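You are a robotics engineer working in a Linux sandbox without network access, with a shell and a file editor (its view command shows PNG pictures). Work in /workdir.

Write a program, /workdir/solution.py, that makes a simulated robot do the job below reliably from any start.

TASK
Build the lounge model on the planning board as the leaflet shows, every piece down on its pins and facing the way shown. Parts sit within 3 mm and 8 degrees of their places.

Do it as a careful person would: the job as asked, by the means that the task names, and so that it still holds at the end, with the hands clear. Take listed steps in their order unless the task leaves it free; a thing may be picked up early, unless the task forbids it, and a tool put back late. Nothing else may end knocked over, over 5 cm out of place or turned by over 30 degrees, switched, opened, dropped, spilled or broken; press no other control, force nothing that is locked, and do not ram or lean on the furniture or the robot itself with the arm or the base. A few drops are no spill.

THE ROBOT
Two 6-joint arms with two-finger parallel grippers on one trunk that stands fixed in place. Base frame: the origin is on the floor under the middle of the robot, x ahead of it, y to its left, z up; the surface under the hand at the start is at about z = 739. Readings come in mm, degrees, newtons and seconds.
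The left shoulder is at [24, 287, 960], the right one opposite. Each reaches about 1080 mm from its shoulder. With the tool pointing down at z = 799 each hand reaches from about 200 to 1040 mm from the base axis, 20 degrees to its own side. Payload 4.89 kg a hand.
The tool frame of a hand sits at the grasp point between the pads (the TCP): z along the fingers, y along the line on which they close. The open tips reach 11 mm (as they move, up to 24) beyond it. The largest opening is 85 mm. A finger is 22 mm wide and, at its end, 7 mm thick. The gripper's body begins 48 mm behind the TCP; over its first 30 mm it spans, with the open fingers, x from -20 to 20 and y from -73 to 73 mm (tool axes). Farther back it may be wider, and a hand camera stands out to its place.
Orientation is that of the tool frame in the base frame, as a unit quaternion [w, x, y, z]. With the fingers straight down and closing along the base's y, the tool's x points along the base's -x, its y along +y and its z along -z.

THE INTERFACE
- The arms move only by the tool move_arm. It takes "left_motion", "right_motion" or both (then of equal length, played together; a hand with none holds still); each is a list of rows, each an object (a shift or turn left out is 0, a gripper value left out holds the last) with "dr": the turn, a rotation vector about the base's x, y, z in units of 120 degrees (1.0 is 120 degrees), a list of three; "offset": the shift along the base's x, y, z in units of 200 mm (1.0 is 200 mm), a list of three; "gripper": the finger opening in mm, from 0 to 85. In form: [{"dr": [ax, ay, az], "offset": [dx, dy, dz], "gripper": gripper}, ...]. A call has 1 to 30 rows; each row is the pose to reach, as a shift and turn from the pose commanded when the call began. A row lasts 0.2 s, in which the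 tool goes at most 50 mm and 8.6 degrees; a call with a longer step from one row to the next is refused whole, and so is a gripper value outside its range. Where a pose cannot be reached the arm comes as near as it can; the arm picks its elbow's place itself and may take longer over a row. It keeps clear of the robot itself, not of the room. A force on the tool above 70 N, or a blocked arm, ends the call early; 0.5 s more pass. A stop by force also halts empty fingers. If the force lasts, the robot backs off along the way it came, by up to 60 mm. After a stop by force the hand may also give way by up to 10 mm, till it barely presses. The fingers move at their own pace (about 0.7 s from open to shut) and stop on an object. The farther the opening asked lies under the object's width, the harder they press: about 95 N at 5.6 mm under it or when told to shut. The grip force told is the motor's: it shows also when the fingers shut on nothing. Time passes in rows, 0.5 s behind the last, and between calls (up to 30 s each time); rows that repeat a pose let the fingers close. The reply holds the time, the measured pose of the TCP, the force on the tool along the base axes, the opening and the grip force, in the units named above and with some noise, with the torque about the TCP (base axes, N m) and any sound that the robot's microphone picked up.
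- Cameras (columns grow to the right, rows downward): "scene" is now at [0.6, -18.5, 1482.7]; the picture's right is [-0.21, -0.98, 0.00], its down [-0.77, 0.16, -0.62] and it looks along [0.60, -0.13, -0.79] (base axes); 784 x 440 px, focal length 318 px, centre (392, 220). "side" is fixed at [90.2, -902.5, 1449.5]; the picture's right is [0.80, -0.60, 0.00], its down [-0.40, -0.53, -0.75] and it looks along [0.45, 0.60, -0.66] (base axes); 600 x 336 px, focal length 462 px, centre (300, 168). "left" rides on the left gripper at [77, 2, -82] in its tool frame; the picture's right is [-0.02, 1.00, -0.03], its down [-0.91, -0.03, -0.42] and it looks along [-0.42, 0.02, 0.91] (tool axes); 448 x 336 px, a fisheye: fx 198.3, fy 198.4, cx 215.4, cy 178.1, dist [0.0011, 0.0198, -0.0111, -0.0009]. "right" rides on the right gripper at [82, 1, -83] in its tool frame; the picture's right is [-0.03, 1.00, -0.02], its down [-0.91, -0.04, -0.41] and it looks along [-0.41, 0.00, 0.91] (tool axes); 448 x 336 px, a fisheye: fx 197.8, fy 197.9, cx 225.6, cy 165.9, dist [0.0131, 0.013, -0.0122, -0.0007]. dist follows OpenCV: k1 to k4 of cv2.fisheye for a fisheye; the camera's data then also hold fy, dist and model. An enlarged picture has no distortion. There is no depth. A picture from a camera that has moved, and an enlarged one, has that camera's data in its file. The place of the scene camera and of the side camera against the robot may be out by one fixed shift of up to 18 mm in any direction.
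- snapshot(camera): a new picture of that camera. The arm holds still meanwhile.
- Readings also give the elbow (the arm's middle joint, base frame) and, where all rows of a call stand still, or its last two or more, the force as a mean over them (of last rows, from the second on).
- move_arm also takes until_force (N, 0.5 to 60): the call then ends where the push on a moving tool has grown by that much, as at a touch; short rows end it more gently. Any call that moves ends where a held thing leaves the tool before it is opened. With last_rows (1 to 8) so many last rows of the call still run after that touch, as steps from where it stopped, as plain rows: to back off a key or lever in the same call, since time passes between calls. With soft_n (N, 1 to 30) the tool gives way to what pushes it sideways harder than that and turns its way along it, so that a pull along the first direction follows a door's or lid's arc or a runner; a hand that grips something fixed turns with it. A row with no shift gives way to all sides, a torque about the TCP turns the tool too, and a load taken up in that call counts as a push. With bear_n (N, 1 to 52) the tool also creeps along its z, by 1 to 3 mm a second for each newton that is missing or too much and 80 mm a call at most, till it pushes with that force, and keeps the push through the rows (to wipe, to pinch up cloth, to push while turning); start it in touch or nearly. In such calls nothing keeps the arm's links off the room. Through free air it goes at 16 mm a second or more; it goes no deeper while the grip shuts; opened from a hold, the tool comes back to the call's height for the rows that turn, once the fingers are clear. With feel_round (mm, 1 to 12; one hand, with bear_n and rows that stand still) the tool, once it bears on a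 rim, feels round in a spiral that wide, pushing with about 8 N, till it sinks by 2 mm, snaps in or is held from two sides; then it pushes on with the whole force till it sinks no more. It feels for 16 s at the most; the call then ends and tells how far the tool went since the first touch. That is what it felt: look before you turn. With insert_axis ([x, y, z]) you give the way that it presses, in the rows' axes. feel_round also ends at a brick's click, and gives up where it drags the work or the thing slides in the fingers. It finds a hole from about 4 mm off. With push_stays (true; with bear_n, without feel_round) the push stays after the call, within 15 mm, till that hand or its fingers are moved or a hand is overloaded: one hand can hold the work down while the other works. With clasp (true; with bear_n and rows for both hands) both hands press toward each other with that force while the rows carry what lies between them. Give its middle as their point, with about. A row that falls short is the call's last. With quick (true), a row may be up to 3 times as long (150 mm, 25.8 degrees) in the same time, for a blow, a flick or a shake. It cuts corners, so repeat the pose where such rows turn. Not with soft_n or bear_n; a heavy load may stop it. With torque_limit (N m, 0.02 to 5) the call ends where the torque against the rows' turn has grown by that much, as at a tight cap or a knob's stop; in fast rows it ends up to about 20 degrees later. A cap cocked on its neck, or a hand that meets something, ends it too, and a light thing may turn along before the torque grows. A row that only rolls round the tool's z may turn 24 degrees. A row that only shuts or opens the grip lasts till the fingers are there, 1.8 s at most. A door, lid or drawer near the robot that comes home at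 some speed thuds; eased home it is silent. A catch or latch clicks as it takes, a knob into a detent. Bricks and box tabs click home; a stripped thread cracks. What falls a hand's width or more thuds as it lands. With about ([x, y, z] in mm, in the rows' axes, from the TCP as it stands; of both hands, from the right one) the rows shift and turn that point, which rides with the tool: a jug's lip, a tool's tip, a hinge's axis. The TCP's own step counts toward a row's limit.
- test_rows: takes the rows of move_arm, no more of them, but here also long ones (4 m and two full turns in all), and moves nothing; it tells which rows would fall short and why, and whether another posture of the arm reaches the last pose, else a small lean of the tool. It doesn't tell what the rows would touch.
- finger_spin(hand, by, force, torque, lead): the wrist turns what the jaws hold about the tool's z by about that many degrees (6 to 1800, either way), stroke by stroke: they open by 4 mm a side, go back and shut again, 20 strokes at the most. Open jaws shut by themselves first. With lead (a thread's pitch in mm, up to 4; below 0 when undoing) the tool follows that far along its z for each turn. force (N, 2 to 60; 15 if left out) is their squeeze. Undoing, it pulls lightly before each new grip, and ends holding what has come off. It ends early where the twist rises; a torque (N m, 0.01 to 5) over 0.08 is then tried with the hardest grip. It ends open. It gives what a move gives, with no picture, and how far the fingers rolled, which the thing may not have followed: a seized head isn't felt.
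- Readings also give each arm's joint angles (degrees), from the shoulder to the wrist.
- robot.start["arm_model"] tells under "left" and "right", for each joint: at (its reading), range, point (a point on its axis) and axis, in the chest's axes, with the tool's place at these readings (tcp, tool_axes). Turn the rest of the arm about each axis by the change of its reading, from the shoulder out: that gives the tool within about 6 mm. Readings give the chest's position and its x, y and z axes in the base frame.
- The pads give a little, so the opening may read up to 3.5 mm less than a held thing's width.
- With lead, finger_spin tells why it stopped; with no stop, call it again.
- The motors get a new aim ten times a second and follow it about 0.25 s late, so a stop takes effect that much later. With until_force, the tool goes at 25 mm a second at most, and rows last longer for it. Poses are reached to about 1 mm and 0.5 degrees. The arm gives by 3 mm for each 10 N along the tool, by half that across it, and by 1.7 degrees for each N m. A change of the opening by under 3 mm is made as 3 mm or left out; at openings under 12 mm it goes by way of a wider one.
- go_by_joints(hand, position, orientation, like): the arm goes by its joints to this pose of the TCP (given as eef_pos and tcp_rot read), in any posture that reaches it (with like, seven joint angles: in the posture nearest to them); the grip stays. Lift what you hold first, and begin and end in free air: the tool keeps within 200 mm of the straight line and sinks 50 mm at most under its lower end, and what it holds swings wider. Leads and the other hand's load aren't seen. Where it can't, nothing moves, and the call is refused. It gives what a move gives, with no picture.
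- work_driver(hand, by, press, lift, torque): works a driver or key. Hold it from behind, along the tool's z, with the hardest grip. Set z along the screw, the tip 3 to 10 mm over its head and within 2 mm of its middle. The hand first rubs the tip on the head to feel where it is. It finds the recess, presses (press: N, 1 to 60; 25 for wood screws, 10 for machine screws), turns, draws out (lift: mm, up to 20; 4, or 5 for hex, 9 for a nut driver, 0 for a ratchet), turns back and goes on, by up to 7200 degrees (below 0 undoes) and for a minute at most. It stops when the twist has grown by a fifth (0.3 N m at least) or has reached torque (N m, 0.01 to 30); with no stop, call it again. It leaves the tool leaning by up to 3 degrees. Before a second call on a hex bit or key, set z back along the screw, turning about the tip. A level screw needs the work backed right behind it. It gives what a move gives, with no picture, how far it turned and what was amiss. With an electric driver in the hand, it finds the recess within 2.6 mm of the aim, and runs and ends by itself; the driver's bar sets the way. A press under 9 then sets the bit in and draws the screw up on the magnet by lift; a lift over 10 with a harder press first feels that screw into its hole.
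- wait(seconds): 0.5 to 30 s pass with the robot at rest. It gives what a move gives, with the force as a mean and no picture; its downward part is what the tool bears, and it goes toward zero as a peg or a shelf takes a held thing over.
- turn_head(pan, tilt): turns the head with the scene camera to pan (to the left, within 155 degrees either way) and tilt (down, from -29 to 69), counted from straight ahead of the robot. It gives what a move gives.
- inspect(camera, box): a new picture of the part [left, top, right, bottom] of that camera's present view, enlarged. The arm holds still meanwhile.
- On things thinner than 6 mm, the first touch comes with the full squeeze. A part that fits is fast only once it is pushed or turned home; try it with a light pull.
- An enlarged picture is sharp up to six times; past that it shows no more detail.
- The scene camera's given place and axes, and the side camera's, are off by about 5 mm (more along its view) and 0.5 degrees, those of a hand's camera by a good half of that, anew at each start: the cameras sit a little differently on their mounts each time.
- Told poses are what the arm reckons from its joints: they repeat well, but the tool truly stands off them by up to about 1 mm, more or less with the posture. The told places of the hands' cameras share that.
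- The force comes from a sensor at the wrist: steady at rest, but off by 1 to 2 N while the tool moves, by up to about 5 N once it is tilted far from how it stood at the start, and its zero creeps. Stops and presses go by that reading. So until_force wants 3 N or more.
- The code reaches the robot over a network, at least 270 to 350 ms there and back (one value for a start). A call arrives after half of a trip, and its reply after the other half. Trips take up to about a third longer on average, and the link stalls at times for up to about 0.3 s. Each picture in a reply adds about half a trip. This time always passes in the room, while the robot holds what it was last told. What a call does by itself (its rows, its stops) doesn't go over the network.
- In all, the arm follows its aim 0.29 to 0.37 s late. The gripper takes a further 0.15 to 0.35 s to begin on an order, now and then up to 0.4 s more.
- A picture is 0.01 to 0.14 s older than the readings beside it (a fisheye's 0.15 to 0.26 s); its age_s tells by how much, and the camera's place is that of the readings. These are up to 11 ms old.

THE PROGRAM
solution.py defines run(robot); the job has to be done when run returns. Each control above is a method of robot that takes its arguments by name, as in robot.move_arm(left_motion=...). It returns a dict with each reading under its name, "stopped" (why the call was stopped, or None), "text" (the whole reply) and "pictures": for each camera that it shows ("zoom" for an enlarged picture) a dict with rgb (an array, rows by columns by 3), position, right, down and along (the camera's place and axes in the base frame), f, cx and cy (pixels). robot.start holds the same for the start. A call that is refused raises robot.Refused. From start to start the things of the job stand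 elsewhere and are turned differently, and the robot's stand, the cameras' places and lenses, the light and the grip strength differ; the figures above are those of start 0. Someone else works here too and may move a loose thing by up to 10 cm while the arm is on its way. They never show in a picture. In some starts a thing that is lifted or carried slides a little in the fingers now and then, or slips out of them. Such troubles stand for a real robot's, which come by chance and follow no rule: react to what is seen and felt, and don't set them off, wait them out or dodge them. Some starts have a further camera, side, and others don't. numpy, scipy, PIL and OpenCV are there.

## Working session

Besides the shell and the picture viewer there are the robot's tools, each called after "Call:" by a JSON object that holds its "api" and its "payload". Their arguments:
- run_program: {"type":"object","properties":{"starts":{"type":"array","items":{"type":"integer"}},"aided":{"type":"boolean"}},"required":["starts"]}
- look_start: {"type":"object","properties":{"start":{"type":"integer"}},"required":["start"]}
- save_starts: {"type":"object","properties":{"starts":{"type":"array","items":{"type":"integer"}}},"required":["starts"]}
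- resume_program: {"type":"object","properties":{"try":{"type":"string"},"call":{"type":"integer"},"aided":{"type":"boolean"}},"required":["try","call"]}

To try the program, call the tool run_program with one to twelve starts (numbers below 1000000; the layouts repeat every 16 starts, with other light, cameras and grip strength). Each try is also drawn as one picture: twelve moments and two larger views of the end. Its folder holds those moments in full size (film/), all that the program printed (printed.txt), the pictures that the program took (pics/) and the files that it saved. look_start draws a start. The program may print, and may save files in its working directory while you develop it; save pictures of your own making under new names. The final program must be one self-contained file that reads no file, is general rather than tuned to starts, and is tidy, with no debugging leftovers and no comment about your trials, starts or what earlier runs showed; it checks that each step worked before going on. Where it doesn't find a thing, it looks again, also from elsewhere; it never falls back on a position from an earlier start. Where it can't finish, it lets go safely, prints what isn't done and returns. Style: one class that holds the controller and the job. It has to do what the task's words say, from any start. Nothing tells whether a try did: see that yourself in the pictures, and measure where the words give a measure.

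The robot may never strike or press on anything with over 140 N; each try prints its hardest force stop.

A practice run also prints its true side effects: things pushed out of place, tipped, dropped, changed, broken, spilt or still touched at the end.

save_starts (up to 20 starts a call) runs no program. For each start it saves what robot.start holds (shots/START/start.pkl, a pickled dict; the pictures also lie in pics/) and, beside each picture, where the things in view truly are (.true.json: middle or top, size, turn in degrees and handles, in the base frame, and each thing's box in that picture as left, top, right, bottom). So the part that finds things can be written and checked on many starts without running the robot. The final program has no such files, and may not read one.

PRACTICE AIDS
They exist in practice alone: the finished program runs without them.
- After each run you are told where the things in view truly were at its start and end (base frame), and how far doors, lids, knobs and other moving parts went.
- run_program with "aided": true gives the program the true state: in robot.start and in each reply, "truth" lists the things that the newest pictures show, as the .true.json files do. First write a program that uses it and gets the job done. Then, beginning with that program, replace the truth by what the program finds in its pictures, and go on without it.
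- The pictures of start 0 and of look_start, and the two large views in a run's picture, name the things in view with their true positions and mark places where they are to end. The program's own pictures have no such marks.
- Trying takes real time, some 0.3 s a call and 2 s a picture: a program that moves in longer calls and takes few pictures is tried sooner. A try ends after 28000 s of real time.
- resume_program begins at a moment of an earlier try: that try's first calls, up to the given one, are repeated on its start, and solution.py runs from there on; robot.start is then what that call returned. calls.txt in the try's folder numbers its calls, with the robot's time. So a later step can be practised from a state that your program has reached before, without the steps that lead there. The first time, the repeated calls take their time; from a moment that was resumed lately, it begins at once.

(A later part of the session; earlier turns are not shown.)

```bash
cd /workdir && cat src/p3_edges.py src/p4_board.py src/p5_search.py
```

```text
# ---------------------------------------------------------------- fitting by outlines

CLEAR_STEP = 0.3  # a step in tone of this size counts as a full edge


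def outline(view, body, around, spacing, ground):
    """Points on the visible outlines of a body's solids, each with its outward normal in
    the picture and the step in tone expected there. Ground is the stuff behind it all."""
    solids, pose = body
    points, normals, owners = [], [], []
    for number, part in enumerate(solids):
        pixels = project(view, apply(pose, part.points))
        ring = cv2.convexHull(pixels.astype(np.float32), returnPoints=False)[:, 0]
        sides = part.points[np.roll(ring, -1)] - part.points[ring]
        steps = pixels[np.roll(ring, -1)] - pixels[ring]
        lengths = np.linalg.norm(steps, axis=1) * pixel_size(view, apply(pose, part.middle))
        ends = np.r_[0, np.cumsum(np.minimum(lengths, np.linalg.norm(sides, axis=1)) + 1e-6)]
        count = max(int(ends[-1] / spacing), 8)
        along = np.interp((np.arange(count) + 0.5) / count * ends[-1], ends, np.arange(len(ends)))
        side = along.astype(int)
        points.append(part.points[ring][side] + sides[side] * (along - side)[:, None])
        normals.append(unit(steps[side][:, ::-1] * [1, -1]))
        owners.append(np.full(count, number))
    points, normals, owners = map(np.concatenate, (points, normals, owners))
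    pixels = project(view, apply(pose, points))
    bodies = [body, *around, *view.screens]
    stuffs = np.array([part.stuff for parts, _ in bodies for part in parts] + [ground])
    aside = normals * max(1.2, 0.6 / pixel_size(view, pose[:3, 3]))
    inner, outer = shown(view, np.array([pixels - aside, pixels + aside]), bodies)[0]
    edged = (stuffs[outer] != stuffs[owners]) & ((inner == owners) | (inner >= len(solids)))
    keep = edged & (inner == owners) & (stuffs[outer] != "hand") & in_picture(view, pixels)
    tones = np.array([TONES.get(stuff, (np.nan,) * 3) for stuff in stuffs])
    return Record(view=view, points=points[keep], pixels=pixels[keep], normals=normals[keep],
                  stuffs=stuffs[owners[keep]], owners=owners[keep], seen=keep.sum() / max(edged.sum(), 1),
                  expected=np.nan_to_num(tones[inner] - tones[outer])[keep],
                  grain=pixel_size(view, pose[:3, 3]))


def scan_edges(line, reach):
    """Adds to an outline how strong an edge lies at each offset along its normals."""
    blur = np.clip(0.08 * reach / line.grain, 1.0, 3.0)
    half = int(reach / line.grain + 2 * blur + 4)
    line.offsets = np.arange(-half, half + 1)
    if not len(line.points):
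        line.strength = np.zeros((0, len(line.offsets)))
        return line
    across = line.pixels[:, None] + line.normals[:, None] * line.offsets[:, None]
    along = (line.normals[:, ::-1] * [1, -1])[:, None]
    colours = np.mean([read_image(line.view.image, across + k * along) for k in (-1.5, 0, 1.5)], 0)
    slopes = ndimage.gaussian_filter1d(colours, blur, axis=1, order=1, mode="nearest")
    levels = ndimage.gaussian_filter1d(colours, 4 * blur, axis=1, mode="nearest")
    steps = -3.2 * blur * slopes / levels @ TO_TONES
    size = np.linalg.norm(steps, axis=2)
    fitting = np.einsum("nkc,nc->nk", steps, unit(line.expected))
    known = np.linalg.norm(line.expected, axis=1, keepdims=True) > 0.35
    line.strength = np.where(known, np.maximum(1.3 * fitting - 0.3 * size, 0), size)
    return line


def pick_edges(line, reach):
    """Adds to an outline the edge that each point most likely belongs to, with a weight."""
    strength = scan_edges(line, reach).strength
    before, here, after = strength[:, :-2], strength[:, 1:-1], strength[:, 2:]
    nearness = np.exp(-0.5 * (line.offsets[1:-1] / max(0.7 * reach / line.grain, 1.5)) ** 2)
    peaks = here * nearness * ((here >= before) & (here > after))
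    best = np.arange(len(peaks)), peaks.argmax(1)
    bend = np.maximum(2 * here[best] - before[best] - after[best], 1e-6)
    fraction = np.clip((after[best] - before[best]) / (2 * bend), -1, 1)
    line.targets = line.pixels + line.normals * (line.offsets[best[1] + 1] + fraction)[:, None]
    line.weights = np.clip((peaks[best] - 0.04) / (CLEAR_STEP - 0.1), 0, 1)
    return line


def edge_gaps(line, pose, camera=None):
    """How far, in pixels, the outline at this pose lies from its edges."""
    pixels = project(line.view, apply(pose, line.points), camera)
    return ((pixels - line.targets) * line.normals).sum(1)


def close_gaps(gaps, lines, reach, values, leeway):
    """Adjusts the values so that gaps(values), one array for each outline, become small.
    Stray edges count little, and each value is drawn to zero according to its leeway."""
    weights = np.concatenate([line.weights for line in lines])
    scatter = np.concatenate([np.full(len(line.weights), max(0.7, 0.15 * reach / line.grain))
                              for line in lines])
    errors = np.concatenate(gaps(values)) / scatter
    slopes = np.stack([(np.concatenate(gaps(values + 0.01 * step)) / scatter - errors) / 0.01
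                       for step in np.eye(len(values))], 1)
    pull = np.asarray(leeway, float) ** -2
    change = np.zeros(len(values))
    for slack in (6, 4, 3, 2, 1.5, 1, 1, 1):
        weighted = slopes.T * weights / (1 + ((errors + slopes @ change) / slack) ** 2)
        change = -np.linalg.solve(weighted @ slopes + np.diag(pull), weighted @ errors + pull * values)
    return values + change


def edge_support(line, pose):
    """For each point of the outline, from 0 to 1, how well an edge bears it out."""
    return line.weights * (np.abs(edge_gaps(line, pose)) < max(1.2, 0.6 / line.grain))


ON_TABLE = (20, 20, 0, 0, 0, 20)  # leeway of a thing that can only slide and turn where it stands


def fit_pose(views, solids, pose, reaches, leeway=ON_TABLE, around=(), ground="table",
             spacing=2.0, axes=np.eye(3)):
    """Moves a body till its outline lies on the edges in the views, looking for them within each
    of the reaches in turn. Leeway tells how far it may shift along and turn about the axes."""
    free = np.flatnonzero(leeway)

    def posed(values):
        change = np.zeros(6)
        change[free] = values
        return moved(pose, axes @ change[:3], axes @ change[3:])

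    values = np.zeros(len(free))
    for reach in reaches:
        lines = [pick_edges(outline(view, (solids, posed(values)), around, spacing, ground), reach)
                 for view in views]
        values = close_gaps(lambda v: [edge_gaps(line, posed(v)) for line in lines], lines, reach,
                            values, np.take(leeway, free))
    support = np.concatenate([edge_support(line, posed(values)) for line in lines])
    return Record(pose=posed(values), support=support.sum() / max(len(support), 8),
                  seen=max(line.seen for line in lines), lines=lines)


def sweep_pose(view, solids, pose, reach, swing, around=(), ground="table", spacing=2.0):
    """The best match of a body's outline among all its level shifts and turns within these limits."""
    line = scan_edges(outline(view, (solids, pose), around, spacing, ground), 1.5 * reach)
    if not len(line.points):
        return pose
    line.targets = line.pixels
    rates = np.array([edge_gaps(line, moved(pose, *step)) for step in ((X,), (Y,), (0 * Z, Z))])
    shifts = np.linspace(-reach, reach, 21)
    trials = np.array(list(itertools.product(shifts, shifts, np.unique(np.linspace(-swing, swing, 9)))))
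    columns = np.clip(np.rint(trials @ rates).astype(int) - line.offsets[0], 0, len(line.offsets) - 1)
    scores = np.tanh(line.strength / CLEAR_STEP)[np.arange(len(line.points)), columns].sum(1)
    x, y, turn = trials[scores.argmax()]
    return moved(pose, (x, y, 0), turn * Z)


# ------------------------------------------------------- the board and the cameras


def find_board(view, near, span, turns, scales):
    """Searches a view for the light plate with the darker rug, within span of a point at the
    level of its top. Returns the match (up to 1) and the board's pose with its apparent scale."""
    cell = 3.0
    border = int(BOARD[0][1] * max(scales) / cell) + 2
    inner = int(span / cell)
    axis = np.arange(-inner - border, inner + border + 1) * cell
    grid = np.stack(np.meshgrid(axis, axis, 0, indexing="ij"), -1)[:, :, 0]
    light = cv2.GaussianBlur(np.log(view.image.mean(2)), None, 0.5 * cell / pixel_size(view, near))

    def window(sums, i, j):
        return sums[border + i:border + i + 2 * inner + 1, border + j:border + j + 2 * inner + 1]

    best = (-1, None)
    for turn in turns:
        frame = make_pose(near, turn * Z)
        pixels = project(view, apply(frame, grid))
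        flat = cv2.GaussianBlur(read_image(light, pixels), None, 0.8)
        rise_x, rise_y = (np.clip(slope / 0.06, -1, 1) * in_picture(view, pixels) for slope in np.gradient(flat))
        rise_x, rise_y = rise_x.cumsum(1), rise_y.cumsum(0)
        for scale in scales:
            total, length = 0, 0
            for limits, sign in ((BOARD, 1), (RUG, -1.5)):
                (x0, x1), (y0, y1) = np.rint(np.multiply(limits, scale / cell)).astype(int)
                both = rise_x + rise_y
                total += sign * (window(both, x0, y1) + window(both, x1, y0)
                                 - window(both, x0, y0) - window(both, x1, y1))
                length += 2 * abs(sign) * (x1 - x0 + y1 - y0)
            i, j = np.unravel_index(total.argmax(), total.shape)
            if total[i, j] / length > best[0]:
                pose = frame @ make_pose(grid[border + i, border + j]) @ np.diag([scale] * 3 + [1])
                best = (total[i, j] / length, pose)
    return best


def stretched(pose, values):
    """A pose that holds a scale, changed by a shift, a turn and a growth in percent."""
    return moved(pose, values[:3], values[3] * Z) @ np.diag([1 + values[4] / 100] * 3 + [1])


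def trace_board(view, plate, guess):
    """The plate's outline on its edges in one view, and the pose and scale that put it there."""
    values = np.zeros(5)
    for reach in (9, 6, 3):
        line = pick_edges(outline(view, (plate, stretched(guess, values)), (), 5, "table"), reach)
        values = close_gaps(lambda v: [edge_gaps(line, stretched(guess, v))], [line], reach, values,
                            (20, 20, 0.01, 5, 5))
    return line, stretched(guess, values)


def calibrate(lines, plate, guess):
    """From the plate's outlines in several views: the board's pose with its scale, how each
    camera truly sits on its mount, and how well each view agrees with that."""
    views = [line.view for line in lines]
    cameras = sorted({view.camera for view in views})
    leeway = [40, 40, 15, 10, 10]
    for camera in cameras:
        leeway += [12] * 3 + [0.5] * 3 if camera == "scene" else [2.5, 2.5, 5] + [0.3] * 3
    shared = len(leeway)
    leeway += [0.25] * 3 * len(views)  # an arm stands a little off its told pose

    def mounts(values):
        return {camera: make_pose(*change) for camera, change in zip(cameras, values[5:shared].reshape(-1, 2, 3))}

    def poses(values):
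        mount = mounts(values)
        return [moved(view.told @ mount[view.camera], shift)
                for view, shift in zip(views, values[shared:].reshape(-1, 3))]

    def gaps(values):
        board = stretched(guess, values)
        return [edge_gaps(line, board, pose) for line, pose in zip(lines, poses(values))]

    values = np.zeros(len(leeway))
    for reach in (40, 10, 3):
        values = close_gaps(gaps, lines, reach, values, leeway)
    for reach in (3, 1.5):
        for view, pose in zip(views, poses(values)):
            view.pose = pose
        lines = [pick_edges(outline(view, (plate, stretched(guess, values)), (), 5, "table"), reach)
                 for view in views]
        values = close_gaps(gaps, lines, reach, values, leeway)
    for view, pose in zip(views, poses(values)):
        view.pose = pose
    board = stretched(guess, values)
    return board, mounts(values), [edge_support(line, board).sum() / max(len(line.points), 30) for line in lines]


def stitch(views):
    """One view from enlarged pictures of a camera that stood still. Where none shows, it is black."""
    f = min(view.f for view in views)
    low = np.min([-view.centre * f / view.f for view in views], 0)
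    high = np.max([(view.size - view.centre) * f / view.f for view in views], 0)
    size = (high - low).astype(int)
    grid = pixel_grid(size) + low
    total, weight = 0, 0
    for view in views:
        pixels = grid * view.f / f + view.centre
        share = np.clip(np.minimum(pixels, view.size - 1 - pixels).min(-1), 0, 40)[..., None].astype(np.float32)
        total, weight = total + share * read_image(view.image, pixels), weight + share
    image = np.maximum(total / (weight + 1e-6), BLACK_LEVEL)
    return Record(**{**vars(views[0]), "image": image, "f": f, "centre": -low, "size": size})


def stereo_points(views):
    """The points in space on which the first view agrees with the others, taken a little aside."""
    def detail(view):
        tones = tones_of(view.image)
        band = cv2.GaussianBlur(tones, None, 1.0) - cv2.GaussianBlur(tones, None, 2.5)
        return band / np.sqrt(cv2.blur((band ** 2).sum(2), (7, 7)) + 0.012 ** 2)[..., None]

    first, *others = views
    details = [detail(view) for view in views]
    corners = np.array([(0, 0), (1, 0), (0, 1), (1, 1)]) * first.size
    depths = 1 / np.linspace(1 / 180, 1 / 2500, 160)
    scores = []
    for depth in depths:
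        plane = first.pose[:3, 3] + depth * rays_through(first, corners)
        matches = []
        for view, pattern in zip(others, details[1:]):
            warp = cv2.getPerspectiveTransform(np.float32(project(view, plane)), np.float32(corners))
            product = details[0] * cv2.warpPerspective(pattern, warp, first.size)
            matches.append(cv2.blur(product, (9, 9))[::2, ::2].sum(2))
        scores.append(np.min(matches, 0))
    scores = np.array(scores)
    best, peak = scores.argmax(0), scores.max(0)
    rival = np.where(np.abs(np.arange(len(depths))[:, None, None] - best) > 6, scores, 0).max(0)
    sure = (peak > 0.4) & (rival < 0.65 * peak)
    sure &= np.abs(ndimage.median_filter(np.where(sure, best, -9), 5) - best) <= 2
    pixels = pixel_grid(first.size)[::2, ::2][sure]
    points = first.pose[:3, 3] + rays_through(first, pixels) * depths[best[sure], None]
    return points[shown(first, pixels, first.screens)[0] < 0]


def columns_under(points, table, cell=12):
    """Points that fill the space between the table and the groups of points above it."""
    points = points[points[:, 2] > table + 30]
    points = points[KDTree(points).query_ball_point(points, 1.5 * cell, return_length=True) >= 8]
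    cells, members = np.unique(np.rint(points[:, :2] / cell), axis=0, return_inverse=True)
    tops = np.zeros(len(cells))
    np.maximum.at(tops, members.ravel(), points[:, 2])
    return np.array([(x, y, z) for (x, y), top in zip(cells * cell, tops)
                     for z in np.arange(top, table, -2 * cell)]).reshape(-1, 3)


# ------------------------------------------------------------------ finding pieces

FAIR_MATCH = 0.52
SIDE_SHADE = 0.35  # upright faces are about this much darker in tone than level ones


def cropped(view, point, radius, grain):
    """The part of a view around a point, with pixels of this size there."""
    zoom = pixel_size(view, point) / grain
    size = np.full(2, int(2 * radius / grain))
    corner = project(view, point) - size / 2 / zoom
    image = read_image(view.image, corner + (pixel_grid(3 * size) - 1) / 3 / zoom)
    image = cv2.resize(image, size, interpolation=cv2.INTER_AREA)
    return Record(**{**vars(view), "image": image, "size": size, "f": view.f * zoom,
                     "centre": (view.centre - corner) * zoom, "edges": edge_pattern(tones_of(image))})


def tone_slopes(tones):
    smooth = cv2.GaussianBlur(tones * np.float32((0.7, 1, 1)), None, 0.8)
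    return np.array([cv2.Sobel(smooth, -1, 1, 0), cv2.Sobel(smooth, -1, 0, 1)]) / 8


def edge_pattern(tones):
    """The slopes of the tones across and down, with all clear edges made equally strong."""
    slopes = tone_slopes(tones)
    energy = cv2.GaussianBlur((slopes ** 2).sum((0, 3)), None, 1.0)
    return slopes / np.sqrt(energy + 0.03 ** 2)[..., None]


def likeness(crop, kind, pose, reach, ground="table"):
    """How like the piece the crop looks at best, up to 1, when the piece is slid by up to reach;
    and the pose where it does."""
    pixels = project(crop, apply(pose, kind.points))
    low, high = pixels.min(0).astype(int) - 3, pixels.max(0).astype(int) + 5
    if (high - low > crop.size).any():
        return 0, pose
    hits, upness = shown(crop, pixel_grid(high, low), [(kind.solids, pose)])
    tones = np.float32([TONES[part.stuff] for part in kind.solids] + [TONES[ground]])[hits]
    tones[..., 0] += SIDE_SHADE * (upness - 0.75) * (hits >= 0)
    pattern = edge_pattern(tones)
    covered = cv2.dilate(np.float32(hits >= 0), np.ones((3, 3)), iterations=2)
    product = sum(cv2.matchTemplate(seen, drawn, cv2.TM_CCORR) for seen, drawn in zip(crop.edges, pattern))
    energy = cv2.matchTemplate((crop.edges ** 2).sum((0, 3)), covered, cv2.TM_CCORR)
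    shifts = pixel_grid(product.shape[::-1]) - low
    scores = 2 * product / (energy + (pattern ** 2).sum())
    scores[np.linalg.norm(shifts, axis=2) * pixel_size(crop, pose[:3, 3]) > reach] = -1
    middle = apply(pose, kind.middle)
    found = on_level(crop, project(crop, middle) + shifts.reshape(-1, 2)[scores.argmax()], middle[2])
    return float(scores.max()), moved(pose, found - middle)


def scan_table(view, table, known):
    """Where the view shows the bare table, and where small things other than the known bodies
    stand on it, each with the stuffs that it may be made of. The table is smooth and grey."""
    grain = 2.0
    zoom = min(pixel_size(view, on_level(view, view.size / 2, table)) / grain, 1)
    tones = tones_of(cv2.resize(view.image, None, fx=zoom, fy=zoom, interpolation=cv2.INTER_AREA))
    pixels = (pixel_grid(tones.shape[1::-1]) + 0.5) / zoom - 0.5
    places = on_level(view, pixels, table)
    open_to_view = shown(view, pixels, [*known, *view.screens])[0] < 0
    open_to_view &= (np.abs(places - TABLE_MIDDLE)[..., :2] < (500, 850)).all(2)
    roughness = np.linalg.norm(tone_slopes(tones), axis=(0, 3))
    smooth = roughness < 0.008 + 2.5 * np.percentile(roughness, 30)
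    areas, _ = ndimage.label(ndimage.binary_erosion(smooth & open_to_view, iterations=2))
    sizes = np.bincount(areas[(areas > 0) & (np.linalg.norm(places - TABLE_MIDDLE, axis=2) < 520)], minlength=1)
    if sizes.max() <= 1000:
        return np.zeros((0, 3)), []
    grey = np.median(tones[areas == sizes.argmax()], 0)
    bare = np.isin(areas, [area for area in np.flatnonzero(sizes > 1000) if
                           np.linalg.norm((np.median(tones[areas == area], 0) - grey) * (0.15, 1, 1)) < 0.13])
    share = cv2.GaussianBlur(np.float32(bare), None, 20)[..., None]
    ground = cv2.GaussianBlur(tones * bare[..., None], None, 20) / np.maximum(share, 1e-6)
    light, red, yellow = np.moveaxis(tones - ground, 2, 0)
    colours = {("fabric", "cream"): (light + yellow > 0.2) & (red < 0.35), ("wood", "rust"): red > 0.3,
               ("blue",): red + yellow < -0.4, ("black",): (light < -0.6) & (red < 0.15)}
    within = cv2.fillConvexPoly(np.uint8(bare), cv2.convexHull(cv2.findNonZero(np.uint8(bare))), 1) > 0
    within &= open_to_view & ~ndimage.binary_dilation(bare, iterations=3) & (share[..., 0] > 1e-4)
    specks = []
    for stuffs, coloured in colours.items():
        depth = ndimage.distance_transform_edt(cv2.medianBlur(np.uint8(within & coloured), 3)) * grain
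        while depth.max() > 4.2:
            row, column = np.unravel_index(depth.argmax(), depth.shape)
            if depth.max() < 45:
                specks.append((on_level(view, pixels[row, column], table + 15), stuffs))
            cv2.circle(depth, (int(column), int(row)), int(max(28, 1.4 * depth.max()) / grain), 0, -1)
    return places[bare], specks


def guesses(view, kind, point, level, reach, rests, ground="table"):
    """The likeliest poses, with their likeness, of a piece that rests on that level near the point."""
    crop = cropped(view, point, 1.3 * kind.radius + reach + 8, np.clip(kind.radius / 20, 1.4, 2.2))
    found = []
    for rest in rests:
        upright = abs(rest[2, 2]) > 0.99
        for turn in np.arange(0, 360 / (kind.similar or 360) if upright else 360, 10 if kind.radius > 50 else 15):
            pose = make_pose((0, 0, level), turn * Z) @ rest
            middle = apply(pose, kind.middle)
            pose = moved(pose, on_level(view, project(view, point), middle[2]) - middle)
            found.append(likeness(crop, kind, pose, reach, ground))
    return sorted(found, key=lambda guess: -guess[0])


def examine(view, kinds, pose, reaches, around=(), ground="table"):
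    """Fits a piece to the view and tells from its details which of these kinds of the same outline
    it is and which way it faces. The quality of the match goes up to 1."""
    kind = kinds[0]
    fit = fit_pose([view], kind.shape, pose, reaches, around=around, ground=ground)
    crop = cropped(view, apply(fit.pose, kind.middle), 1.4 * kind.radius + 10, 1.0)
    choices = [(other, fit.pose @ make_pose(turn=turn * Z))
               for other in kinds for turn in range(0, 360, 360 // (kind.similar or 1))]
    scores = [likeness(crop, *choice, 1.5, ground)[0] for choice in choices]
    scores[0] += 0.005
    kind, pose = choices[np.argmax(scores)]
    return Record(kind=kind, pose=pose, quality=0.6 * max(scores) + 0.4 * fit.support, scores=scores, support=fit.support)


def overlap(first, second):
    """Whether two pieces would take up the same space."""
    gaps = KDTree(apply(first.pose, first.kind.skin)[:, :2]).query(apply(second.pose, second.kind.skin)[:, :2])[0]
    return np.mean(gaps < 2.5) * len(gaps) > 0.2 * min(len(gaps), len(first.kind.skin))


def find_pieces(view, kit, specks, table, around):
    """The upright pieces at these specks, the surest first."""
    found = []
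    for (point, stuffs), kind in itertools.product(specks, kit.values()):
        if kind is kind.twins[0] and kind.solids[0].stuff in stuffs:
            score, pose = guesses(view, kind, point, table, max(25, 0.9 * kind.radius), [np.eye(4)])[0]
            if score > 0.3:
                found.append(examine(view, kind.twins, pose, (4, 2), around))
    pieces = []
    for piece in sorted(found, key=lambda piece: -piece.quality - 0.08 * np.log(len(piece.kind.skin))):
        if piece.quality > FAIR_MATCH and not any(overlap(piece, other) for other in pieces):
            pieces.append(piece)
    return pieces
```

```bash
cd /workdir && cat src/p6_arm.py src/p7_plan.py; cat dev/devtail.py dev/build.py dev/lib.py dev/replay.py dev/ends.py
```

```text
# ------------------------------------------------------------------ arms and hands

SIDES = {"left": 1, "right": -1}
UPPER_ARM, FOREARM, WRIST_ASIDE, WRIST_BACK, TOOL_LENGTH = 425, 392, 134, 100, 242
SPANS = (150, 810)  # from the shoulder to the forearm's end
ROLL_LIMIT = 168
ROW_TURN = 8.0
FULL_OPENING = 85
FINGER_PLAY = 4  # between each open finger and the piece


def cross(a, b):
    return np.array([a[1] * b[2] - a[2] * b[1], a[2] * b[0] - a[0] * b[2], a[0] * b[1] - a[1] * b[0]])


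def posture(arm, place, way):
    """How the arm stands with the TCP at this place and the fingers pointing this way. Its
    links are given by their two ends and their radius."""
    wrist = place - TOOL_LENGTH * way
    x, y, _ = wrist - arm.shoulder
    bearing = np.arctan2(y, x) + arm.side * np.arcsin(WRIST_ASIDE / max(np.hypot(x, y), WRIST_ASIDE))
    across = np.array([-np.sin(bearing), np.cos(bearing), 0])
    aside = arm.side * WRIST_ASIDE * across
    neck = unit(cross(way, across))
    knuckle = wrist - WRIST_BACK * neck
    line = knuckle + aside - arm.shoulder
    span = np.linalg.norm(line)
    along = (span ** 2 + UPPER_ARM ** 2 - FOREARM ** 2) / (2 * span)
    rise = np.sqrt(max(UPPER_ARM ** 2 - along ** 2, 0))
    elbow = arm.shoulder + (along * line + rise * cross(line, across)) / span
    links = [(arm.shoulder - aside, elbow - aside, 60), (elbow, knuckle + aside, 45),
             (knuckle + 1.1 * aside, knuckle, 50), (knuckle, wrist, 50), (wrist, place - 125 * way, 42)]
    spare = min(span - SPANS[0], SPANS[1] + 2 - span, cross(line, across)[2] - 60, 200 * (0.92 - abs(way @ across)))
    return Record(neck=neck, across=across, links=links, span=span, spare=spare)


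def tool_pose(arm, place, way, roll):
    """The tool's pose; at roll 0 the camera is on the side of the forearm."""
    way = unit(way)
    x = -make_pose(turn=-roll * way)[:3, :3] @ posture(arm, np.asarray(place, float), way).neck
    pose = make_pose(place)
    pose[:3, :3] = np.array([x, cross(way, x), way]).T
    return pose


def roll_of(arm, pose):
    x, _, way, place = pose[:3].T
    neck = posture(arm, place, way).neck
    return np.degrees(np.arctan2(x @ cross(way, neck), -x @ neck))


def reach_to_spare(arm, pose):
    """How far the pose lies within the arm's limits; below zero it is out of reach."""
    return min(posture(arm, pose[:3, 3], pose[:3, 2]).spare, ROLL_LIMIT - abs(roll_of(arm, pose)))


def canted(arm, tool, pivot=None):
    """The tool's pose, tipped outward about the pivot or the TCP if the arm is too short for it."""
    about = make_pose(tool[:3, 3] if pivot is None else pivot)
    for _ in range(8):
        stand = posture(arm, tool[:3, 3], tool[:3, 2])
        if stand.span < SPANS[1] + 0.5:
            break
        angle = min(np.degrees((stand.span - SPANS[1]) / TOOL_LENGTH), 3)
        tool = moved(about, turn=-angle * stand.across) @ np.linalg.inv(about) @ tool
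    return tool


def glide(arm, start, end, step):
    """Poses, one for each row, along the straight line; the wrist never winds past its stop."""
    ends = [np.r_[pose[:3, 3], pose[:3, 2], roll_of(arm, pose)] for pose in (start, end)]
    count = int(np.linalg.norm(end[:3, 3] - start[:3, 3]) / step) + 1
    while True:
        poses = [canted(arm, tool_pose(arm, state[:3], state[3:6], state[6]))
                 for state in np.linspace(*ends, count + 1)]
        turn = max(np.degrees(np.linalg.norm(a[:3, :3] - b[:3, :3]) / 2 ** 0.5) for a, b in zip(poses, poses[1:]))
        if turn <= ROW_TURN or count > 200:
            return poses[1:]
        count = int(count * turn / ROW_TURN) + 1


def tip_reach(opening):
    """How far the finger tips stand beyond the TCP; they swing on links as they close."""
    return np.sqrt(57.5 ** 2 - (opening / 2 - 5.6) ** 2) - 33


def hand_boxes(opening, play):
    """The half of the hand at positive y as boxes in the tool's frame: the finger from its tip
    back, with room to open by play, the body, a lug and the camera."""
    half, tip = opening / 2, tip_reach(opening)
    return np.array([[(-11, 11), (half, half + play + 7), (tip - 38, tip)],
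                     [(-11, 11), (half, half + play + 13), (tip - 40, tip - 6)],
                     [(-20, 20), (half, half + play + 33), (tip - 70, tip - 40)],
                     [(-20, 20), (-73, 73), (-100, -48)],
                     [(-55, 40), (-30, 30), (-125, -82)],
                     [(0, 106), (-18, 18), (-118, -78)]])


def hand_screen(tool, opening):
    """The fingers and the gripper's body as they stand in a camera's way."""
    boxes = hand_boxes(opening, 0)[:4] + [(-1, 1), (-0.5, 1), (-1, 1)]
    return [block("hand", xs, side * ys[::side], zs) for xs, ys, zs in boxes for side in (1, -1)], tool


def box_distances(points, box):
    """How far the points lie outside a box, given by its limits; below zero for those within."""
    beyond = np.maximum(box[:, 0] - points, points - box[:, 1])
    return np.linalg.norm(np.maximum(beyond, 0), axis=1) + np.minimum(beyond.max(1), 0)


def hand_clearance(points, tool, opening, limit=50):
    """The gap between the hand and the nearest of the points, up to the limit."""
    local = (points - tool[:3, 3]) @ tool[:3, :3]
    local[:, 1] = np.abs(local[:, 1])
    local = local[(local[:, 2] < tip_reach(opening) + limit) & (local[:, 1] < 76 + limit)]
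    for box in hand_boxes(opening, FINGER_PLAY):
        near = local[(local[:, 2] < box[2, 1] + limit) & (np.abs(local[:, 0]) < np.abs(box[0]).max() + limit)]
        limit = box_distances(near, box).min(initial=limit)
    return limit


def arm_clearance(points, arm, tool, opening, limit=50):
    """The gap between the whole arm and the nearest of the points, up to the limit."""
    for start, end, radius in posture(arm, tool[:3, 3], tool[:3, 2]).links:
        near = points[points[:, 2] > min(start[2], end[2]) - radius - limit] - start
        share = np.clip(near @ (end - start) / np.sum((end - start) ** 2), 0, 1)
        limit = (np.linalg.norm(near - share[:, None] * (end - start), axis=1) - radius).min(initial=limit)
    return hand_clearance(points, tool, opening, limit)


def zoom_box(lens, way, spread):
    """The part of a camera's picture around a direction in its own axes; spread is the tangent
    of the half angle."""
    size = np.array(lens["rgb"].shape[1::-1])
    if lens.get("model") == "fisheye":
        angle = np.radians(angle_between(way, Z))
        middle = unit(way[:2]) * angle * np.polyval([*lens["dist"][::-1], 1], angle ** 2)
        half = np.arctan(spread) * np.ones(2)
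    else:
        middle, half = way[:2] / way[2], spread * size / size[1]
    half = np.minimum(lens["f"] * half, size / 2)
    middle = np.clip(lens["f"] * middle + (lens["cx"], lens["cy"]), half, size - half)
    return np.clip(np.r_[middle - half, middle + half], 0, np.r_[size, size]).round(1).tolist()


# -------------------------------------------------------------------------- planning

REGRIP_COST = 5
MOST_CANT = 10


def grasps_of(kind):
    """The ways of holding a piece: the tool's pose in the piece's frame, the width between the
    fingers, and a cost that grows as the pads get less hold."""
    grasps = []
    for middle, half, axes in kind.holds:
        for axis, sign, lean in itertools.product(axes, (1, -1), range(0, 360, 15)):
            closing = np.eye(3)["xyz".index(axis)]
            width = 2 * half @ closing
            face = np.stack(np.meshgrid(*[[0] if c else np.arange(0.5 - h, h) for c, h in zip(closing, half)]), -1)
            way = make_pose(turn=lean * closing)[:3, :3] @ (X if axis == "z" else -Z)
            frame = make_pose(middle)
            frame[:3, :3] = np.array([cross(sign * closing, way), sign * closing, way]).T
            face, skin = face.reshape(-1, 3) @ frame[:3, :3], (kind.skin - middle) @ frame[:3, :3]
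            beside, between = skin[np.abs(skin[:, 1]) > width / 2 + 1.5], skin[np.abs(skin[:, 0]) < 23]
            for bite in range(-8, 13, 2):
                contact = np.sum((np.abs(face[:, 0]) < 11) & (face[:, 2] < bite))
                tool = make_pose((bite - tip_reach(width)) * Z)
                if contact > 50 and between[:, 2].min() > tool[2, 3] - 44 and hand_clearance(beside, tool, width, 5) > 3:
                    grasps.append(Record(pose=frame @ tool, width=width, contact=min(contact, 350),
                                         lever=np.linalg.norm((middle - kind.balance)[:2])))
    most = max(grasp.contact for grasp in grasps)
    for grasp in grasps:
        grasp.cost = 2.5 * np.log(most / grasp.contact) + (grasp.lever / 25) ** 2
    return grasps


def shortfall(value, wanted):
    return max(1 - value / wanted, 0) ** 2


def within(points, place, distance):
    return points[np.linalg.norm((points - place)[:, :2], axis=1) < distance]


def table_clearance(tool, opening, table):
    """The gap between the hand and the table."""
    boxes = hand_boxes(opening, FINGER_PLAY)
    upward = tool[2, :3] * (1, -np.sign(tool[2, 1]), 1)
    return tool[2, 3] + (boxes * upward[:, None]).min(2).sum(1).min() - table


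def holding_costs(arms, grasps, pose, scene):
    """For each arm and grasp, how awkward it is to hold a piece in this pose; infinite where it
    cannot be done. The scene gives the table's level and points on the things and on the room."""
    costs = np.full((len(arms), len(grasps)), np.inf)
    things = within(scene.things, pose[:3, 3], 170)
    for column, grasp in enumerate(grasps):
        tool = pose @ grasp.pose
        if tool[2, 2] > -0.48 or (gap := table_clearance(tool, grasp.width, scene.table)) < 1.5:
            continue
        if (gap := min(gap, hand_clearance(things, tool, grasp.width, 6))) < 1:
            continue
        for row, arm in enumerate(arms):
            reaching = canted(arm, tool)
            cant, spare = angle_between(tool[:3, 2], reaching[:3, 2]), reach_to_spare(arm, reaching)
            if spare >= 0 and cant < MOST_CANT:
                costs[row, column] = ((angle_between(tool[:3, 2], -Z) / 28) ** 2 + (cant / 2) ** 2
                                      + 4 * shortfall(gap - cant / 3, 6) + shortfall(spare, 25)
                                      + (roll_of(arm, tool) / 250) ** 2
                                      + 12 * shortfall(arm_clearance(scene.room, arm, reaching, grasp.width, 35), 35))
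    return costs


def plan_carry(arms, grasps, starts, goals, stops, scene):
    """The first leg of the easiest way to bring a piece from where it lies, given as all its same
    poses, to one of the goals; it may be set down at stops to change the grip or the hand."""
    def costs_at(poses):
        return np.array([holding_costs(arms, grasps, pose, scene) for pose in poses])

    holding = np.array([grasp.cost for grasp in grasps])
    taking, leaving = costs_at(starts) + holding, costs_at(goals)
    least = taking.min() + leaving.min()
    if stops and (taking.min(0) + leaving.min(0)).min() > least + REGRIP_COST:
        at_goals, at_stops = leaving, costs_at(stops)
        for _ in range(3):
            onward = (at_stops + holding + leaving.min(0)).min((1, 2), keepdims=True) + REGRIP_COST
            leaving = np.concatenate([at_goals, at_stops + onward])
    total = taking.min(0) + leaving.min(0)
    arm, grasp = np.unravel_index(total.argmin(), total.shape)
    end = leaving[:, arm, grasp].argmin()
    return Record(cost=total.min(), least=least, arm=arms[arm], grasp=grasps[grasp],
                  start=starts[taking[:, arm, grasp].argmin()], end=[*goals, *stops][end], last=end < len(goals))


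def plan_route(arm, start, end, opening, scene):
    """Stops on a way through free air: the lowest that keeps the arm and its load clear."""
    things = scene.things[scene.things[:, 2] > scene.table + 8][::3]

    def margins(tool):
        near = within(things, tool[:3, 3], 200)
        gap = hand_clearance(near, tool, opening, 20)
        if arm.held:
            gap = box_distances(apply(np.linalg.inv(tool @ arm.grip), near), arm.held.kind.box).min(initial=gap)
        return np.array([gap, arm_clearance(scene.room, arm, tool, opening, 35), min(reach_to_spare(arm, tool), 0)])

    def lifted(tool, height, pull):
        return moved(tool, max(scene.table + height - tool[2, 3], 0) * Z + pull * unit((arm.home - tool[:3, 3]) * (1, 1, 0)))

    wanted = np.minimum(margins(start), margins(end)) - 3
    routes = []
    for height, pull in itertools.product((0, 110, 150, 220, 320, 440), (0, 70, 180)):
        stops = [lifted(start, height, pull), lifted(end, height, pull), end]
        poses = [pose for a, b in zip([start, *stops], stops) for pose in glide(arm, a, b, 20)]
        routes.append((np.max([wanted - margins(pose) for pose in poses]), stops))
        if routes[-1][0] <= 0:
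            break
    note("route", len(routes), min(route[0] for route in routes))
    return min(routes, key=lambda route: route[0])[1]




# ---- development only
import pickle as _pickle, time as _time


class _Logged:
    def __init__(self, robot):
        self._robot, self.start, self.Refused = robot, robot.start, robot.Refused
        self._file = open("calls.pkl", "wb")
        self._put("start", {}, robot.start)

    def _put(self, name, args, reply):
        if isinstance(reply, dict):
            reply = dict(reply)
            reply["pictures"] = {k: dict(p, rgb=cv2.imencode(".png", p["rgb"], [cv2.IMWRITE_PNG_COMPRESSION, 1])[1])
                                 for k, p in (reply.get("pictures") or {}).items()}
        _pickle.dump((name, args, reply), self._file)
        self._file.flush()

    def __getattr__(self, name):
        def call(**args):
            global _calls
            try:
                reply = getattr(self._robot, name)(**args)
            except self.Refused as error:
                self._put(name, args, str(error))
                raise
            _calls += 1
            self._put(name, args, reply)
            return reply
        return call


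_calls = 0
_notes = None


def note(*words):
    global _notes
    _notes = _notes or open("notes.txt", "w")
    with np.printoptions(precision=2, suppress=True, linewidth=200):
        print(_calls, *["%.2f" % w if isinstance(w, (float, np.floating)) else w for w in words], file=_notes, flush=True)


_run = run


def run(robot):
    began = _time.time(), _time.process_time()
    try:
        _run(_Logged(robot))
    finally:
        print("real %.0f cpu %.0f calls %d" % (_time.time() - began[0], _time.process_time() - began[1], _calls))
import glob,sys,re
text=''.join(open(f).read() for f in sorted(glob.glob('/workdir/src/p*.py')))
if 'final' in sys.argv:
    text=''.join(l for l in text.splitlines(True) if not l.lstrip().startswith('note('))
else:
    for f in sys.argv[1:]: text+='\n\n'+open(f).read()
    text+=open('/workdir/dev/devtail.py').read()
compile(text,'solution.py','exec')
open('/workdir/solution.py','w').write(text.rstrip()+'\n'); print(len(text.splitlines()),'lines')
import glob,time,sys
for _f in sorted(glob.glob('/workdir/src/p*.py')): exec(compile(open(_f).read(),_f,'exec'))
from ld import *
np.set_printoptions(suppress=True,linewidth=200,formatter={'float':'{:6.2f}'.format})
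def rgb(v): return np.clip(v.image-BLACK_LEVEL,0,255).astype(np.uint8)
def draw(im,v,body,col=(0,255,0),r=10,sp=2):
    l=outline(v,body,[],sp,'table')
    for u in l.pixels: cv2.circle(im,(int(u[0]*16),int(u[1]*16)),r,col,-1,cv2.LINE_AA,4)
def note(*a): print(*["%.2f" % w if isinstance(w, (float, np.floating)) else w for w in a])
def calls(run):
    f=open(f'/workdir/runs/{run}/calls.pkl','rb')
    while 1:
        try: n,a,r=pickle.load(f)
        except EOFError: return
        if isinstance(r,dict):
            for p in r['pictures'].values(): p['rgb']=cv2.imdecode(p['rgb'],1)
        yield n,a,r
def views_of(run):
    V=[]; truth={}
    for n,a,r in calls(run):
        if 'left_eef_pos' in r: rd=r
        for t in r.get('truth') or []: truth[t['name'],tuple(t['centre'])]=t
        if n=='inspect':
            v=make_view(r['pictures']['zoom']); v.camera=h=a['camera']
            if h!='scene': v.screens=[hand_screen(make_pose(rd[h+'_eef_pos'],Rotation.from_quat(np.roll(rd[h+'_tcp_rot'],-1)).as_rotvec(degrees=True)),rd[h+'_grip_width'])]
            V.append(v)
    return V,list(truth.values())
def topview(pan,z,cloud,c=3):
    g=np.stack(np.meshgrid(np.arange(1300,150,-c),np.arange(950,-950,-c),[z],indexing='ij'),-1)[:,:,0].astype(float)
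    px=project(pan,g); im=read_image(rgb(pan),px)*in_picture(pan,px)[...,None].astype(np.uint8)
    for p in cloud[np.argsort(cloud[:,2])]:
        col=cv2.applyColorMap(np.uint8([[np.clip((p[2]-z)/400*255,0,255)]]),cv2.COLORMAP_JET)[0,0,::-1]
        cv2.circle(im,(int((950-p[1])/c),int((1300-p[0])/c)),2,col.tolist(),-1)
    return im
def true_pose(t): return make_pose([*t['centre'][:2],t['foot_top_z'][0]],t['yaw']*Z)
"""Replays a logged run against the present sources: python3 replay.py RUN [-q]"""
from lib import *
class Done(BaseException): pass
class Fake:
    class Refused(Exception): pass
    def __init__(s,run,upto=1e9): s.it=calls(run); s.start=next(s.it)[2]; s.n=0; s.upto=upto
    def __getattr__(s,name):
        def call(**a):
            if s.n>=s.upto: raise Done('upto')
            try: n,args,r=next(s.it)
            except StopIteration: raise Done('end of log')
            if n!=name: raise Done(f'diverged at {s.n+1}: {name} vs logged {n}')
            if isinstance(r,str): raise s.Refused(r)
            s.n+=1; return r
        return call
if __name__=='__main__':
    r=Fake(sys.argv[1]); b=LoungeBuilder(r)
    try: b.build()
    except Done as e: print(e)
from ld import *
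import sys,glob
S=[]
for r in sorted(glob.glob(f'/workdir/runs/{sys.argv[1]}_start*')):
    f=sorted(glob.glob(r+'/pics/*_zoom.png'),key=lambda f:int(f.split('/')[-1].split('_')[0]))[-1]; im=cv2.imread(f)[...,::-1]
    im=im[:,im.shape[1]//2-min(300,im.shape[1]//2):im.shape[1]//2+300].copy(); cv2.putText(im,r.split('start')[-1],(5,35),0,1.2,(255,255,0),2); S.append(im)
sheet(S,min(len(S),3) if len(S)!=4 else 2,(510,374),gain=1.15)
```

```bash
cd /workdir && grep -v "^[0-9]* route\|found" runs/010_start133/notes.txt | cut -c1-190 | head -170
```

```text
75 board [ 639.1  -145.59  756.61] -91.13 735.22 363.60 [0.9  0.99 1.   1.   1.   0.97 1.   1.   1.   1.   0.94 0.97 1.  ]
82 track board [3.03 2.88] 0.01 0.91 757
82 missing []
82 PLAN 0 corner seat [721.63  61.93] left 0.40 True w 53.47 contact 330 lean 0.00
84 look corner seat [-0.86  0.8 ] 0.01 0.69 0.99 [0.49 0.39 0.38 0.38 0.43 0.43 0.39 0.37]
86 look corner seat [0.18 0.08] -0.10 0.59 0.80 [0.46 0.35 0.36 0.35 0.4  0.4  0.36 0.35]
88 grip 53.60 53.47 20.0 [-0.33 -0.44 -0.34]
89 held [ 0.21  0.03 -0.48] -0.12 0.72
92 held [-0.8  -0.35  0.7 ] -0.54 0.93
93 track board [-0.82 -0.43] -0.04 0.93 207
94 above [-0.57 -0.39 -9.91]
95 pushed [0. 0.] 0.21 [ 0.24  0.2  -0.21] [ 0.52  0.69 -1.7 ] True
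98 track board [0.14 0.44] 0.02 0.92 230
98 placed corner seat [-0.17 -0.13] 0.09 0.80
98 PLAN 1 seat [410.76  97.3 ] left 0.07 True w 53.47 contact 350 lean 0.00
100 look seat [ 1.67 -0.51] -0.10 0.79 0.87 [0.74 0.65 0.65 0.65 0.7  0.65 0.65 0.69]
102 look seat [ 0.43 -0.25] 0.04 0.83 0.95 [0.75 0.67 0.66 0.67 0.71 0.67 0.66 0.71]
104 grip 53.20 53.47 19.9 [0.1  0.11 0.56]
105 held [-0.17 -0.48 -0.05] -0.83 0.93
108 held [-0.39  0.1  -0.19] 0.17 0.86
109 track board [0.06 0.21] 0.00 0.86 295
110 above [ -0.02   0.65 -11.01]
111 pushed [0. 0.] 6.91 [-0.19  0.46 -6.91] [ 0.9   0.58 -2.31] True
113 held [ 3.16 -1.07 -2.45] -3.52 0.52
114 track board [0.12 0.12] -0.01 0.85 298
115 above [  0.67  -0.19 -10.72]
116 pushed [1.6 0. ] 6.91 [ 0.6   0.01 -6.92] [-0.19  0.8  -1.9 ] True
118 held [-0.13 -0.15  0.51] 0.13 0.51
119 track board [ 0.06 -0.07] 0.04 0.86 306
120 pushed [-1.6  0. ] 14.21 [ -2.04  -0.24 -14.2 ] [ 0.91  0.78 -1.31] True
122 held [-0.02  0.16  0.71] 0.34 0.54
123 track board [-0.08  0.12] -0.01 0.85 293
124 above [ -0.3    1.08 -12.31]
125 pushed [0.  1.6] 12.11 [ -0.4    0.98 -12.11] [-0.12 -1.1   0.01] True
127 held [-0.67  0.08  0.79] 0.15 0.56
128 track board [-0.11 -0.19] 0.01 0.86 301
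129 above [ -0.37  -0.8  -12.51]
130 pushed [ 0.  -1.6] 6.41 [-0.52 -0.19 -6.41] [ 0.24  2.9  -0.69] True
132 held [ 0.62 -0.12 -0.43] 0.42 0.53
133 track board [0.09 0.1 ] -0.01 0.86 297
134 pushed [3.2 0. ] 24.51 [  2.08  -0.35 -24.53] [ 0.7   0.58 -1.51] True
136 held [ 0.2   0.04 -0.47] 0.16 0.53
137 track board [ 0.04 -0.05] 0.02 0.87 309
138 pushed [-3.2  0. ] 13.91 [ -3.63  -0.36 -13.89] [ 0.42  1.3  -1.  ] True
144 PLAN 1 seat [805. 350.] left 0.07 True w 53.47 contact 350 lean 0.00
146 look seat [-0.34 -0.77] 0.08 0.86 0.99 [0.77 0.67 0.65 0.66 0.72 0.66 0.65 0.72]
148 look seat [0.04 0.08] 0.07 0.81 0.99 [0.69 0.61 0.59 0.6  0.65 0.59 0.6  0.65]
150 grip 53.60 53.47 20.2 [-0.1   0.31 -0.34]
151 held [-0.23 -0.2  -0.09] -0.38 0.85
154 held [-0.56  0.14  0.61] -0.33 0.85
155 track board [ 0.01 -0.06] -0.02 0.87 291
156 above [ -0.04   0.54 -10.11]
157 pushed [0. 0.] -0.19 [0.25 0.03 0.19] [ 0.42  1.09 -1.7 ] True
160 track board [-0.07  0.34] 0.05 0.86 302
160 placed seat [-0.22 -0.25] -0.20 0.71
160 PLAN 2 seat [649.98 189.87] left 0.08 True w 53.47 contact 350 lean 0.00
162 look seat [-0.42 -0.34] -0.11 0.78 0.94 [0.68 0.59 0.59 0.58 0.63 0.58 0.59 0.63]
164 look seat [0.06 0.06] 0.04 0.74 0.90 [0.64 0.56 0.55 0.54 0.59 0.55 0.56 0.59]
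166 grip 53.60 53.47 20.4 [-0.05  0.07  0.86]
167 held [-0.48 -0.44 -0.04] -0.47 0.95
170 held [-0.35  0.18  0.03] -0.28 0.91
171 track board [ 0.08 -0.15] -0.10 0.85 325
172 above [ -0.04  -0.32 -10.31]
173 pushed [0. 0.] -0.09 [0.05 0.18 0.09] [ 1.01  0.38 -1.6 ] True
176 track board [0.06 0.22] 0.07 0.90 288
176 placed seat [-0.11 -0.74] -0.05 0.71
176 PLAN 3 seat [486.93 207.01] left 0.32 True w 53.47 contact 350 lean 0.00
178 look seat [ 0.15 -0.58] -0.11 0.81 0.88 [0.77 0.67 0.68 0.67 0.72 0.67 0.68 0.72]
180 look seat [-0.17 -0.  ] 0.07 0.86 0.99 [0.78 0.68 0.7  0.67 0.73 0.68 0.69 0.73]
182 grip 53.60 53.47 20.0 [ 0.25 -0.    0.36]
183 held [-0.08 -0.13 -0.14] -1.05 0.94
186 held [ 0.37 -0.35  0.19] 0.39 0.92
187 track board [ 0.01 -0.28] 0.07 0.90 283
188 above [ -0.31  -0.46 -10.81]
189 pushed [0. 0.] 0.11 [-0.5  -0.16 -0.11] [-1.1   0.03 -1.9 ] True
192 track board [-0.05 -0.07] -0.10 0.91 298
192 placed seat [-0.2  -0.18] 0.15 0.86
192 PLAN 4 seat [821.29 200.38] left 0.67 True w 53.47 contact 350 lean 0.00
194 look seat [-2.8  -1.41] -0.52 0.86 0.99 [0.78 0.67 0.67 0.68 0.73 0.66 0.68 0.73]
196 look seat [-0.04 -0.1 ] 0.11 0.82 0.99 [0.71 0.61 0.62 0.64 0.66 0.61 0.63 0.67]
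198 grip 53.60 53.47 20.3 [ 0.32 -0.18 -0.34]
199 held [ 0.26 -0.53  0.02] -0.76 0.94
202 held [ 0.02  0.29 -0.05] -0.44 0.80
203 track board [-0.67 -0.03] 0.06 0.91 307
204 above [ -0.46  -0.   -10.41]
205 pushed [0. 0.] 7.01 [ 0.05  0.09 -7.01] [ 0.18 -1.   -1.3 ] True
207 held [-0.23  0.33  4.61] -3.04 0.85
208 track board [ 0.12 -0.08] -0.03 0.92 305
209 pushed [1.6 0. ] 24.91 [  0.99  -0.3  -24.92] [ 1.22  1.08 -1.6 ] True
211 held [ 0.63  0.31 -0.64] 0.04 0.83
212 track board [0.11 0.04] 0.01 0.92 303
213 above [ -1.34   0.38 -12.71]
214 pushed [-1.6  0. ] 6.71 [-0.73 -0.03 -6.71] [ 3.7  -0.07 -1.7 ] True
216 held [-0.89 -0.2   1.58] 1.05 0.79
217 track board [-0.32 -0.07] -0.02 0.91 312
218 pushed [0.  1.6] 13.81 [  0.25   1.9  -13.81] [ 0.2  0.8 -2.3] True
220 held [ 0.52  0.18 -0.2 ] -0.03 0.91
221 track board [ 0.06 -0.13] 0.00 0.91 319
222 above [  0.25  -1.03 -11.71]
223 pushed [ 0.  -1.6] 11.61 [  0.25  -1.03 -11.61] [ 0.23  1.2  -1.9 ] True
225 held [-0.38 -0.46  0.69] 0.31 0.88
226 track board [0.24 0.18] -0.01 0.91 306
227 pushed [3.2 0. ] 24.51 [  2.24  -0.79 -24.52] [ 0.88 -1.01 -1.3 ] True
229 held [-0.22 -0.1  -0.38] 0.23 0.89
230 track board [-0.23  0.23] -0.08 0.89 302
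231 pushed [-3.2  0. ] 13.61 [ -2.97  -0.02 -13.6 ] [ 0.07 -1.6  -1.8 ] True
237 PLAN 4 seat [730. 250.] left 0.59 True w 53.47 contact 350 lean 0.00
239 look seat [-1.   -0.29] 0.00 0.82 1.00 [0.71 0.61 0.61 0.62 0.66 0.6  0.63 0.66]
241 look seat [-0.1  -0.07] 0.07 0.75 0.91 [0.64 0.55 0.56 0.57 0.6  0.55 0.57 0.6 ]
243 grip 53.60 53.47 20.4 [ 0.1  -0.26  0.36]
244 held [-0.13 -0.3  -0.18] -0.32 0.88
247 held [-0.72  0.03 -0.28] -0.83 0.79
248 track board [0.05 0.1 ] -0.04 0.89 304
249 above [  0.04  -0.28 -10.91]
250 pushed [0. 0.] -0.29 [0.21 0.02 0.29] [ 0.9   0.09 -1.7 ] True
253 track board [ 0.   -0.38] -0.02 0.88 306
253 placed seat [-0.07  0.22] 0.02 0.96
253 PLAN 5 armrest [ 676.85 -624.45] right 1.88 True w 17.11 contact 198 lean 0.00
257 look armrest [ 2.15 -0.07] 0.05 0.88 0.99 [0.81 0.81]
259 look armrest [0.21 0.  ] 0.08 0.84 1.00 [0.73 0.72]
261 grip 17.20 17.11 20.2 [-0.26 -0.34  0.22]
262 held [-0.09 -0.4   0.42] -0.76 1.00
265 held [-0.62 -0.05  0.32] -0.41 0.92
266 track board [ 1.45 -0.11] 0.12 0.88 445
267 above [ -0.55   0.03 -15.81]
268 pushed [0. 0.] 0.21 [-0.24  0.22 -0.21] [-0.51 -0.49 -1.7 ] True
271 track board [-0.04  0.03] 0.03 0.89 275
271 placed armrest [-0.1  -0.36] -0.23 0.65
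271 PLAN 6 armrest [ 708.26 -479.1 ] right 1.95 True w 17.11 contact 198 lean 0.00
273 look armrest [1.24 0.66] -0.34 0.87 0.99 [0.79 0.79]
275 look armrest [ 0.15 -0.18] -0.06 0.82 1.00 [0.71 0.7 ]
277 grip 17.20 17.11 21.0 [ 0.3  -0.07  0.12]
278 held [-0.52 -0.37  0.21] -0.70 0.95
281 held [0.67 0.52 0.27] 0.40 1.00
282 track board [-0.32 -0.29] -0.08 0.83 460
283 above [  0.22  -0.51 -15.91]
284 pushed [0. 0.] 0.11 [ 0.11 -0.31 -0.11] [ 0.09 -0.8  -1.4 ] True
287 track board [ 0.24 -0.12] -0.07 0.81 295
287 placed armrest [-0.11 -0.73] 0.05 0.62
287 PLAN 7 corner backrest [ 398.74 -302.34] right 0.73 True w 16.04 contact 350 lean 0.00
289 look corner backrest [ 2.62 -0.35] -0.12 0.86 0.99 [0.77]
291 look corner backrest [ 0.17 -0.32] -0.06 0.71 0.97 [0.53]
293 grip 16.00 16.04 20.5 [-0.33  0.66 -0.08]
294 held [-1.29 -0.36  1.52] -2.46 0.96
297 held [1.04 0.26 1.56] 4.69 1.00
298 track board [-0.03  0.32] -0.02 0.76 585
299 above [  0.22  -0.45 -10.28]
300 pushed [0. 0.] 3.48 [-0.75 -0.23 -3.48] [-0.91 -0.28 -1.5 ] True
302 held [ 0.05 -0.33 -0.4 ] 0.04 0.99
303 track board [ 0.03 -0.07] -0.03 0.77 581
304 above [  0.98  -0.57 -10.28]
305 pushed [1.6 0. ] 8.88 [ 1.69 -0.39 -8.88] [-0.82 -0.78 -0.4 ] True
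307 held [-0.32  0.09  0.59] -0.63 1.00
308 track board [ 0.16 -0.08] 0.07 0.78 584
309 above [-1.94  0.4  -9.47]
310 pushed [-1.6  0. ] 3.08 [-2.52  0.12 -3.07] [ 0.39 -0.1  -1.5 ] True
312 held [-0.1  -0.04 -0.56] -0.10 0.98
313 track board [-0.27  0.16] -0.05 0.75 583
314 above [ -0.55   1.72 -10.38]
315 pushed [0.  1.6] 3.18 [-0.45  0.82 -3.18] [-0.01 -0.3  -1.6 ] True
317 held [0.12 0.25 0.17] 0.02 0.99
318 track board [ 0.03 -0.07] 0.01 0.77 578
319 above [ -0.18  -1.58 -10.38]
320 pushed [ 0.  -1.6] 7.88 [-0.38 -1.67 -7.88] [-0.31  0.01 -0.6 ] True
322 held [-0.48 -0.07  0.33] -0.72 0.98
323 track board [ 0.1  -0.06] 0.01 0.76 591
324 above [  3.32   0.01 -10.39]
325 pushed [3.2 0. ] 7.98 [ 2.93  0.22 -7.99] [-0.83 -0.68 -0.69] True
327 held [0.05 0.17 0.01] -0.43 0.96
328 track board [-0.23  0.09] -0.01 0.75 580
```

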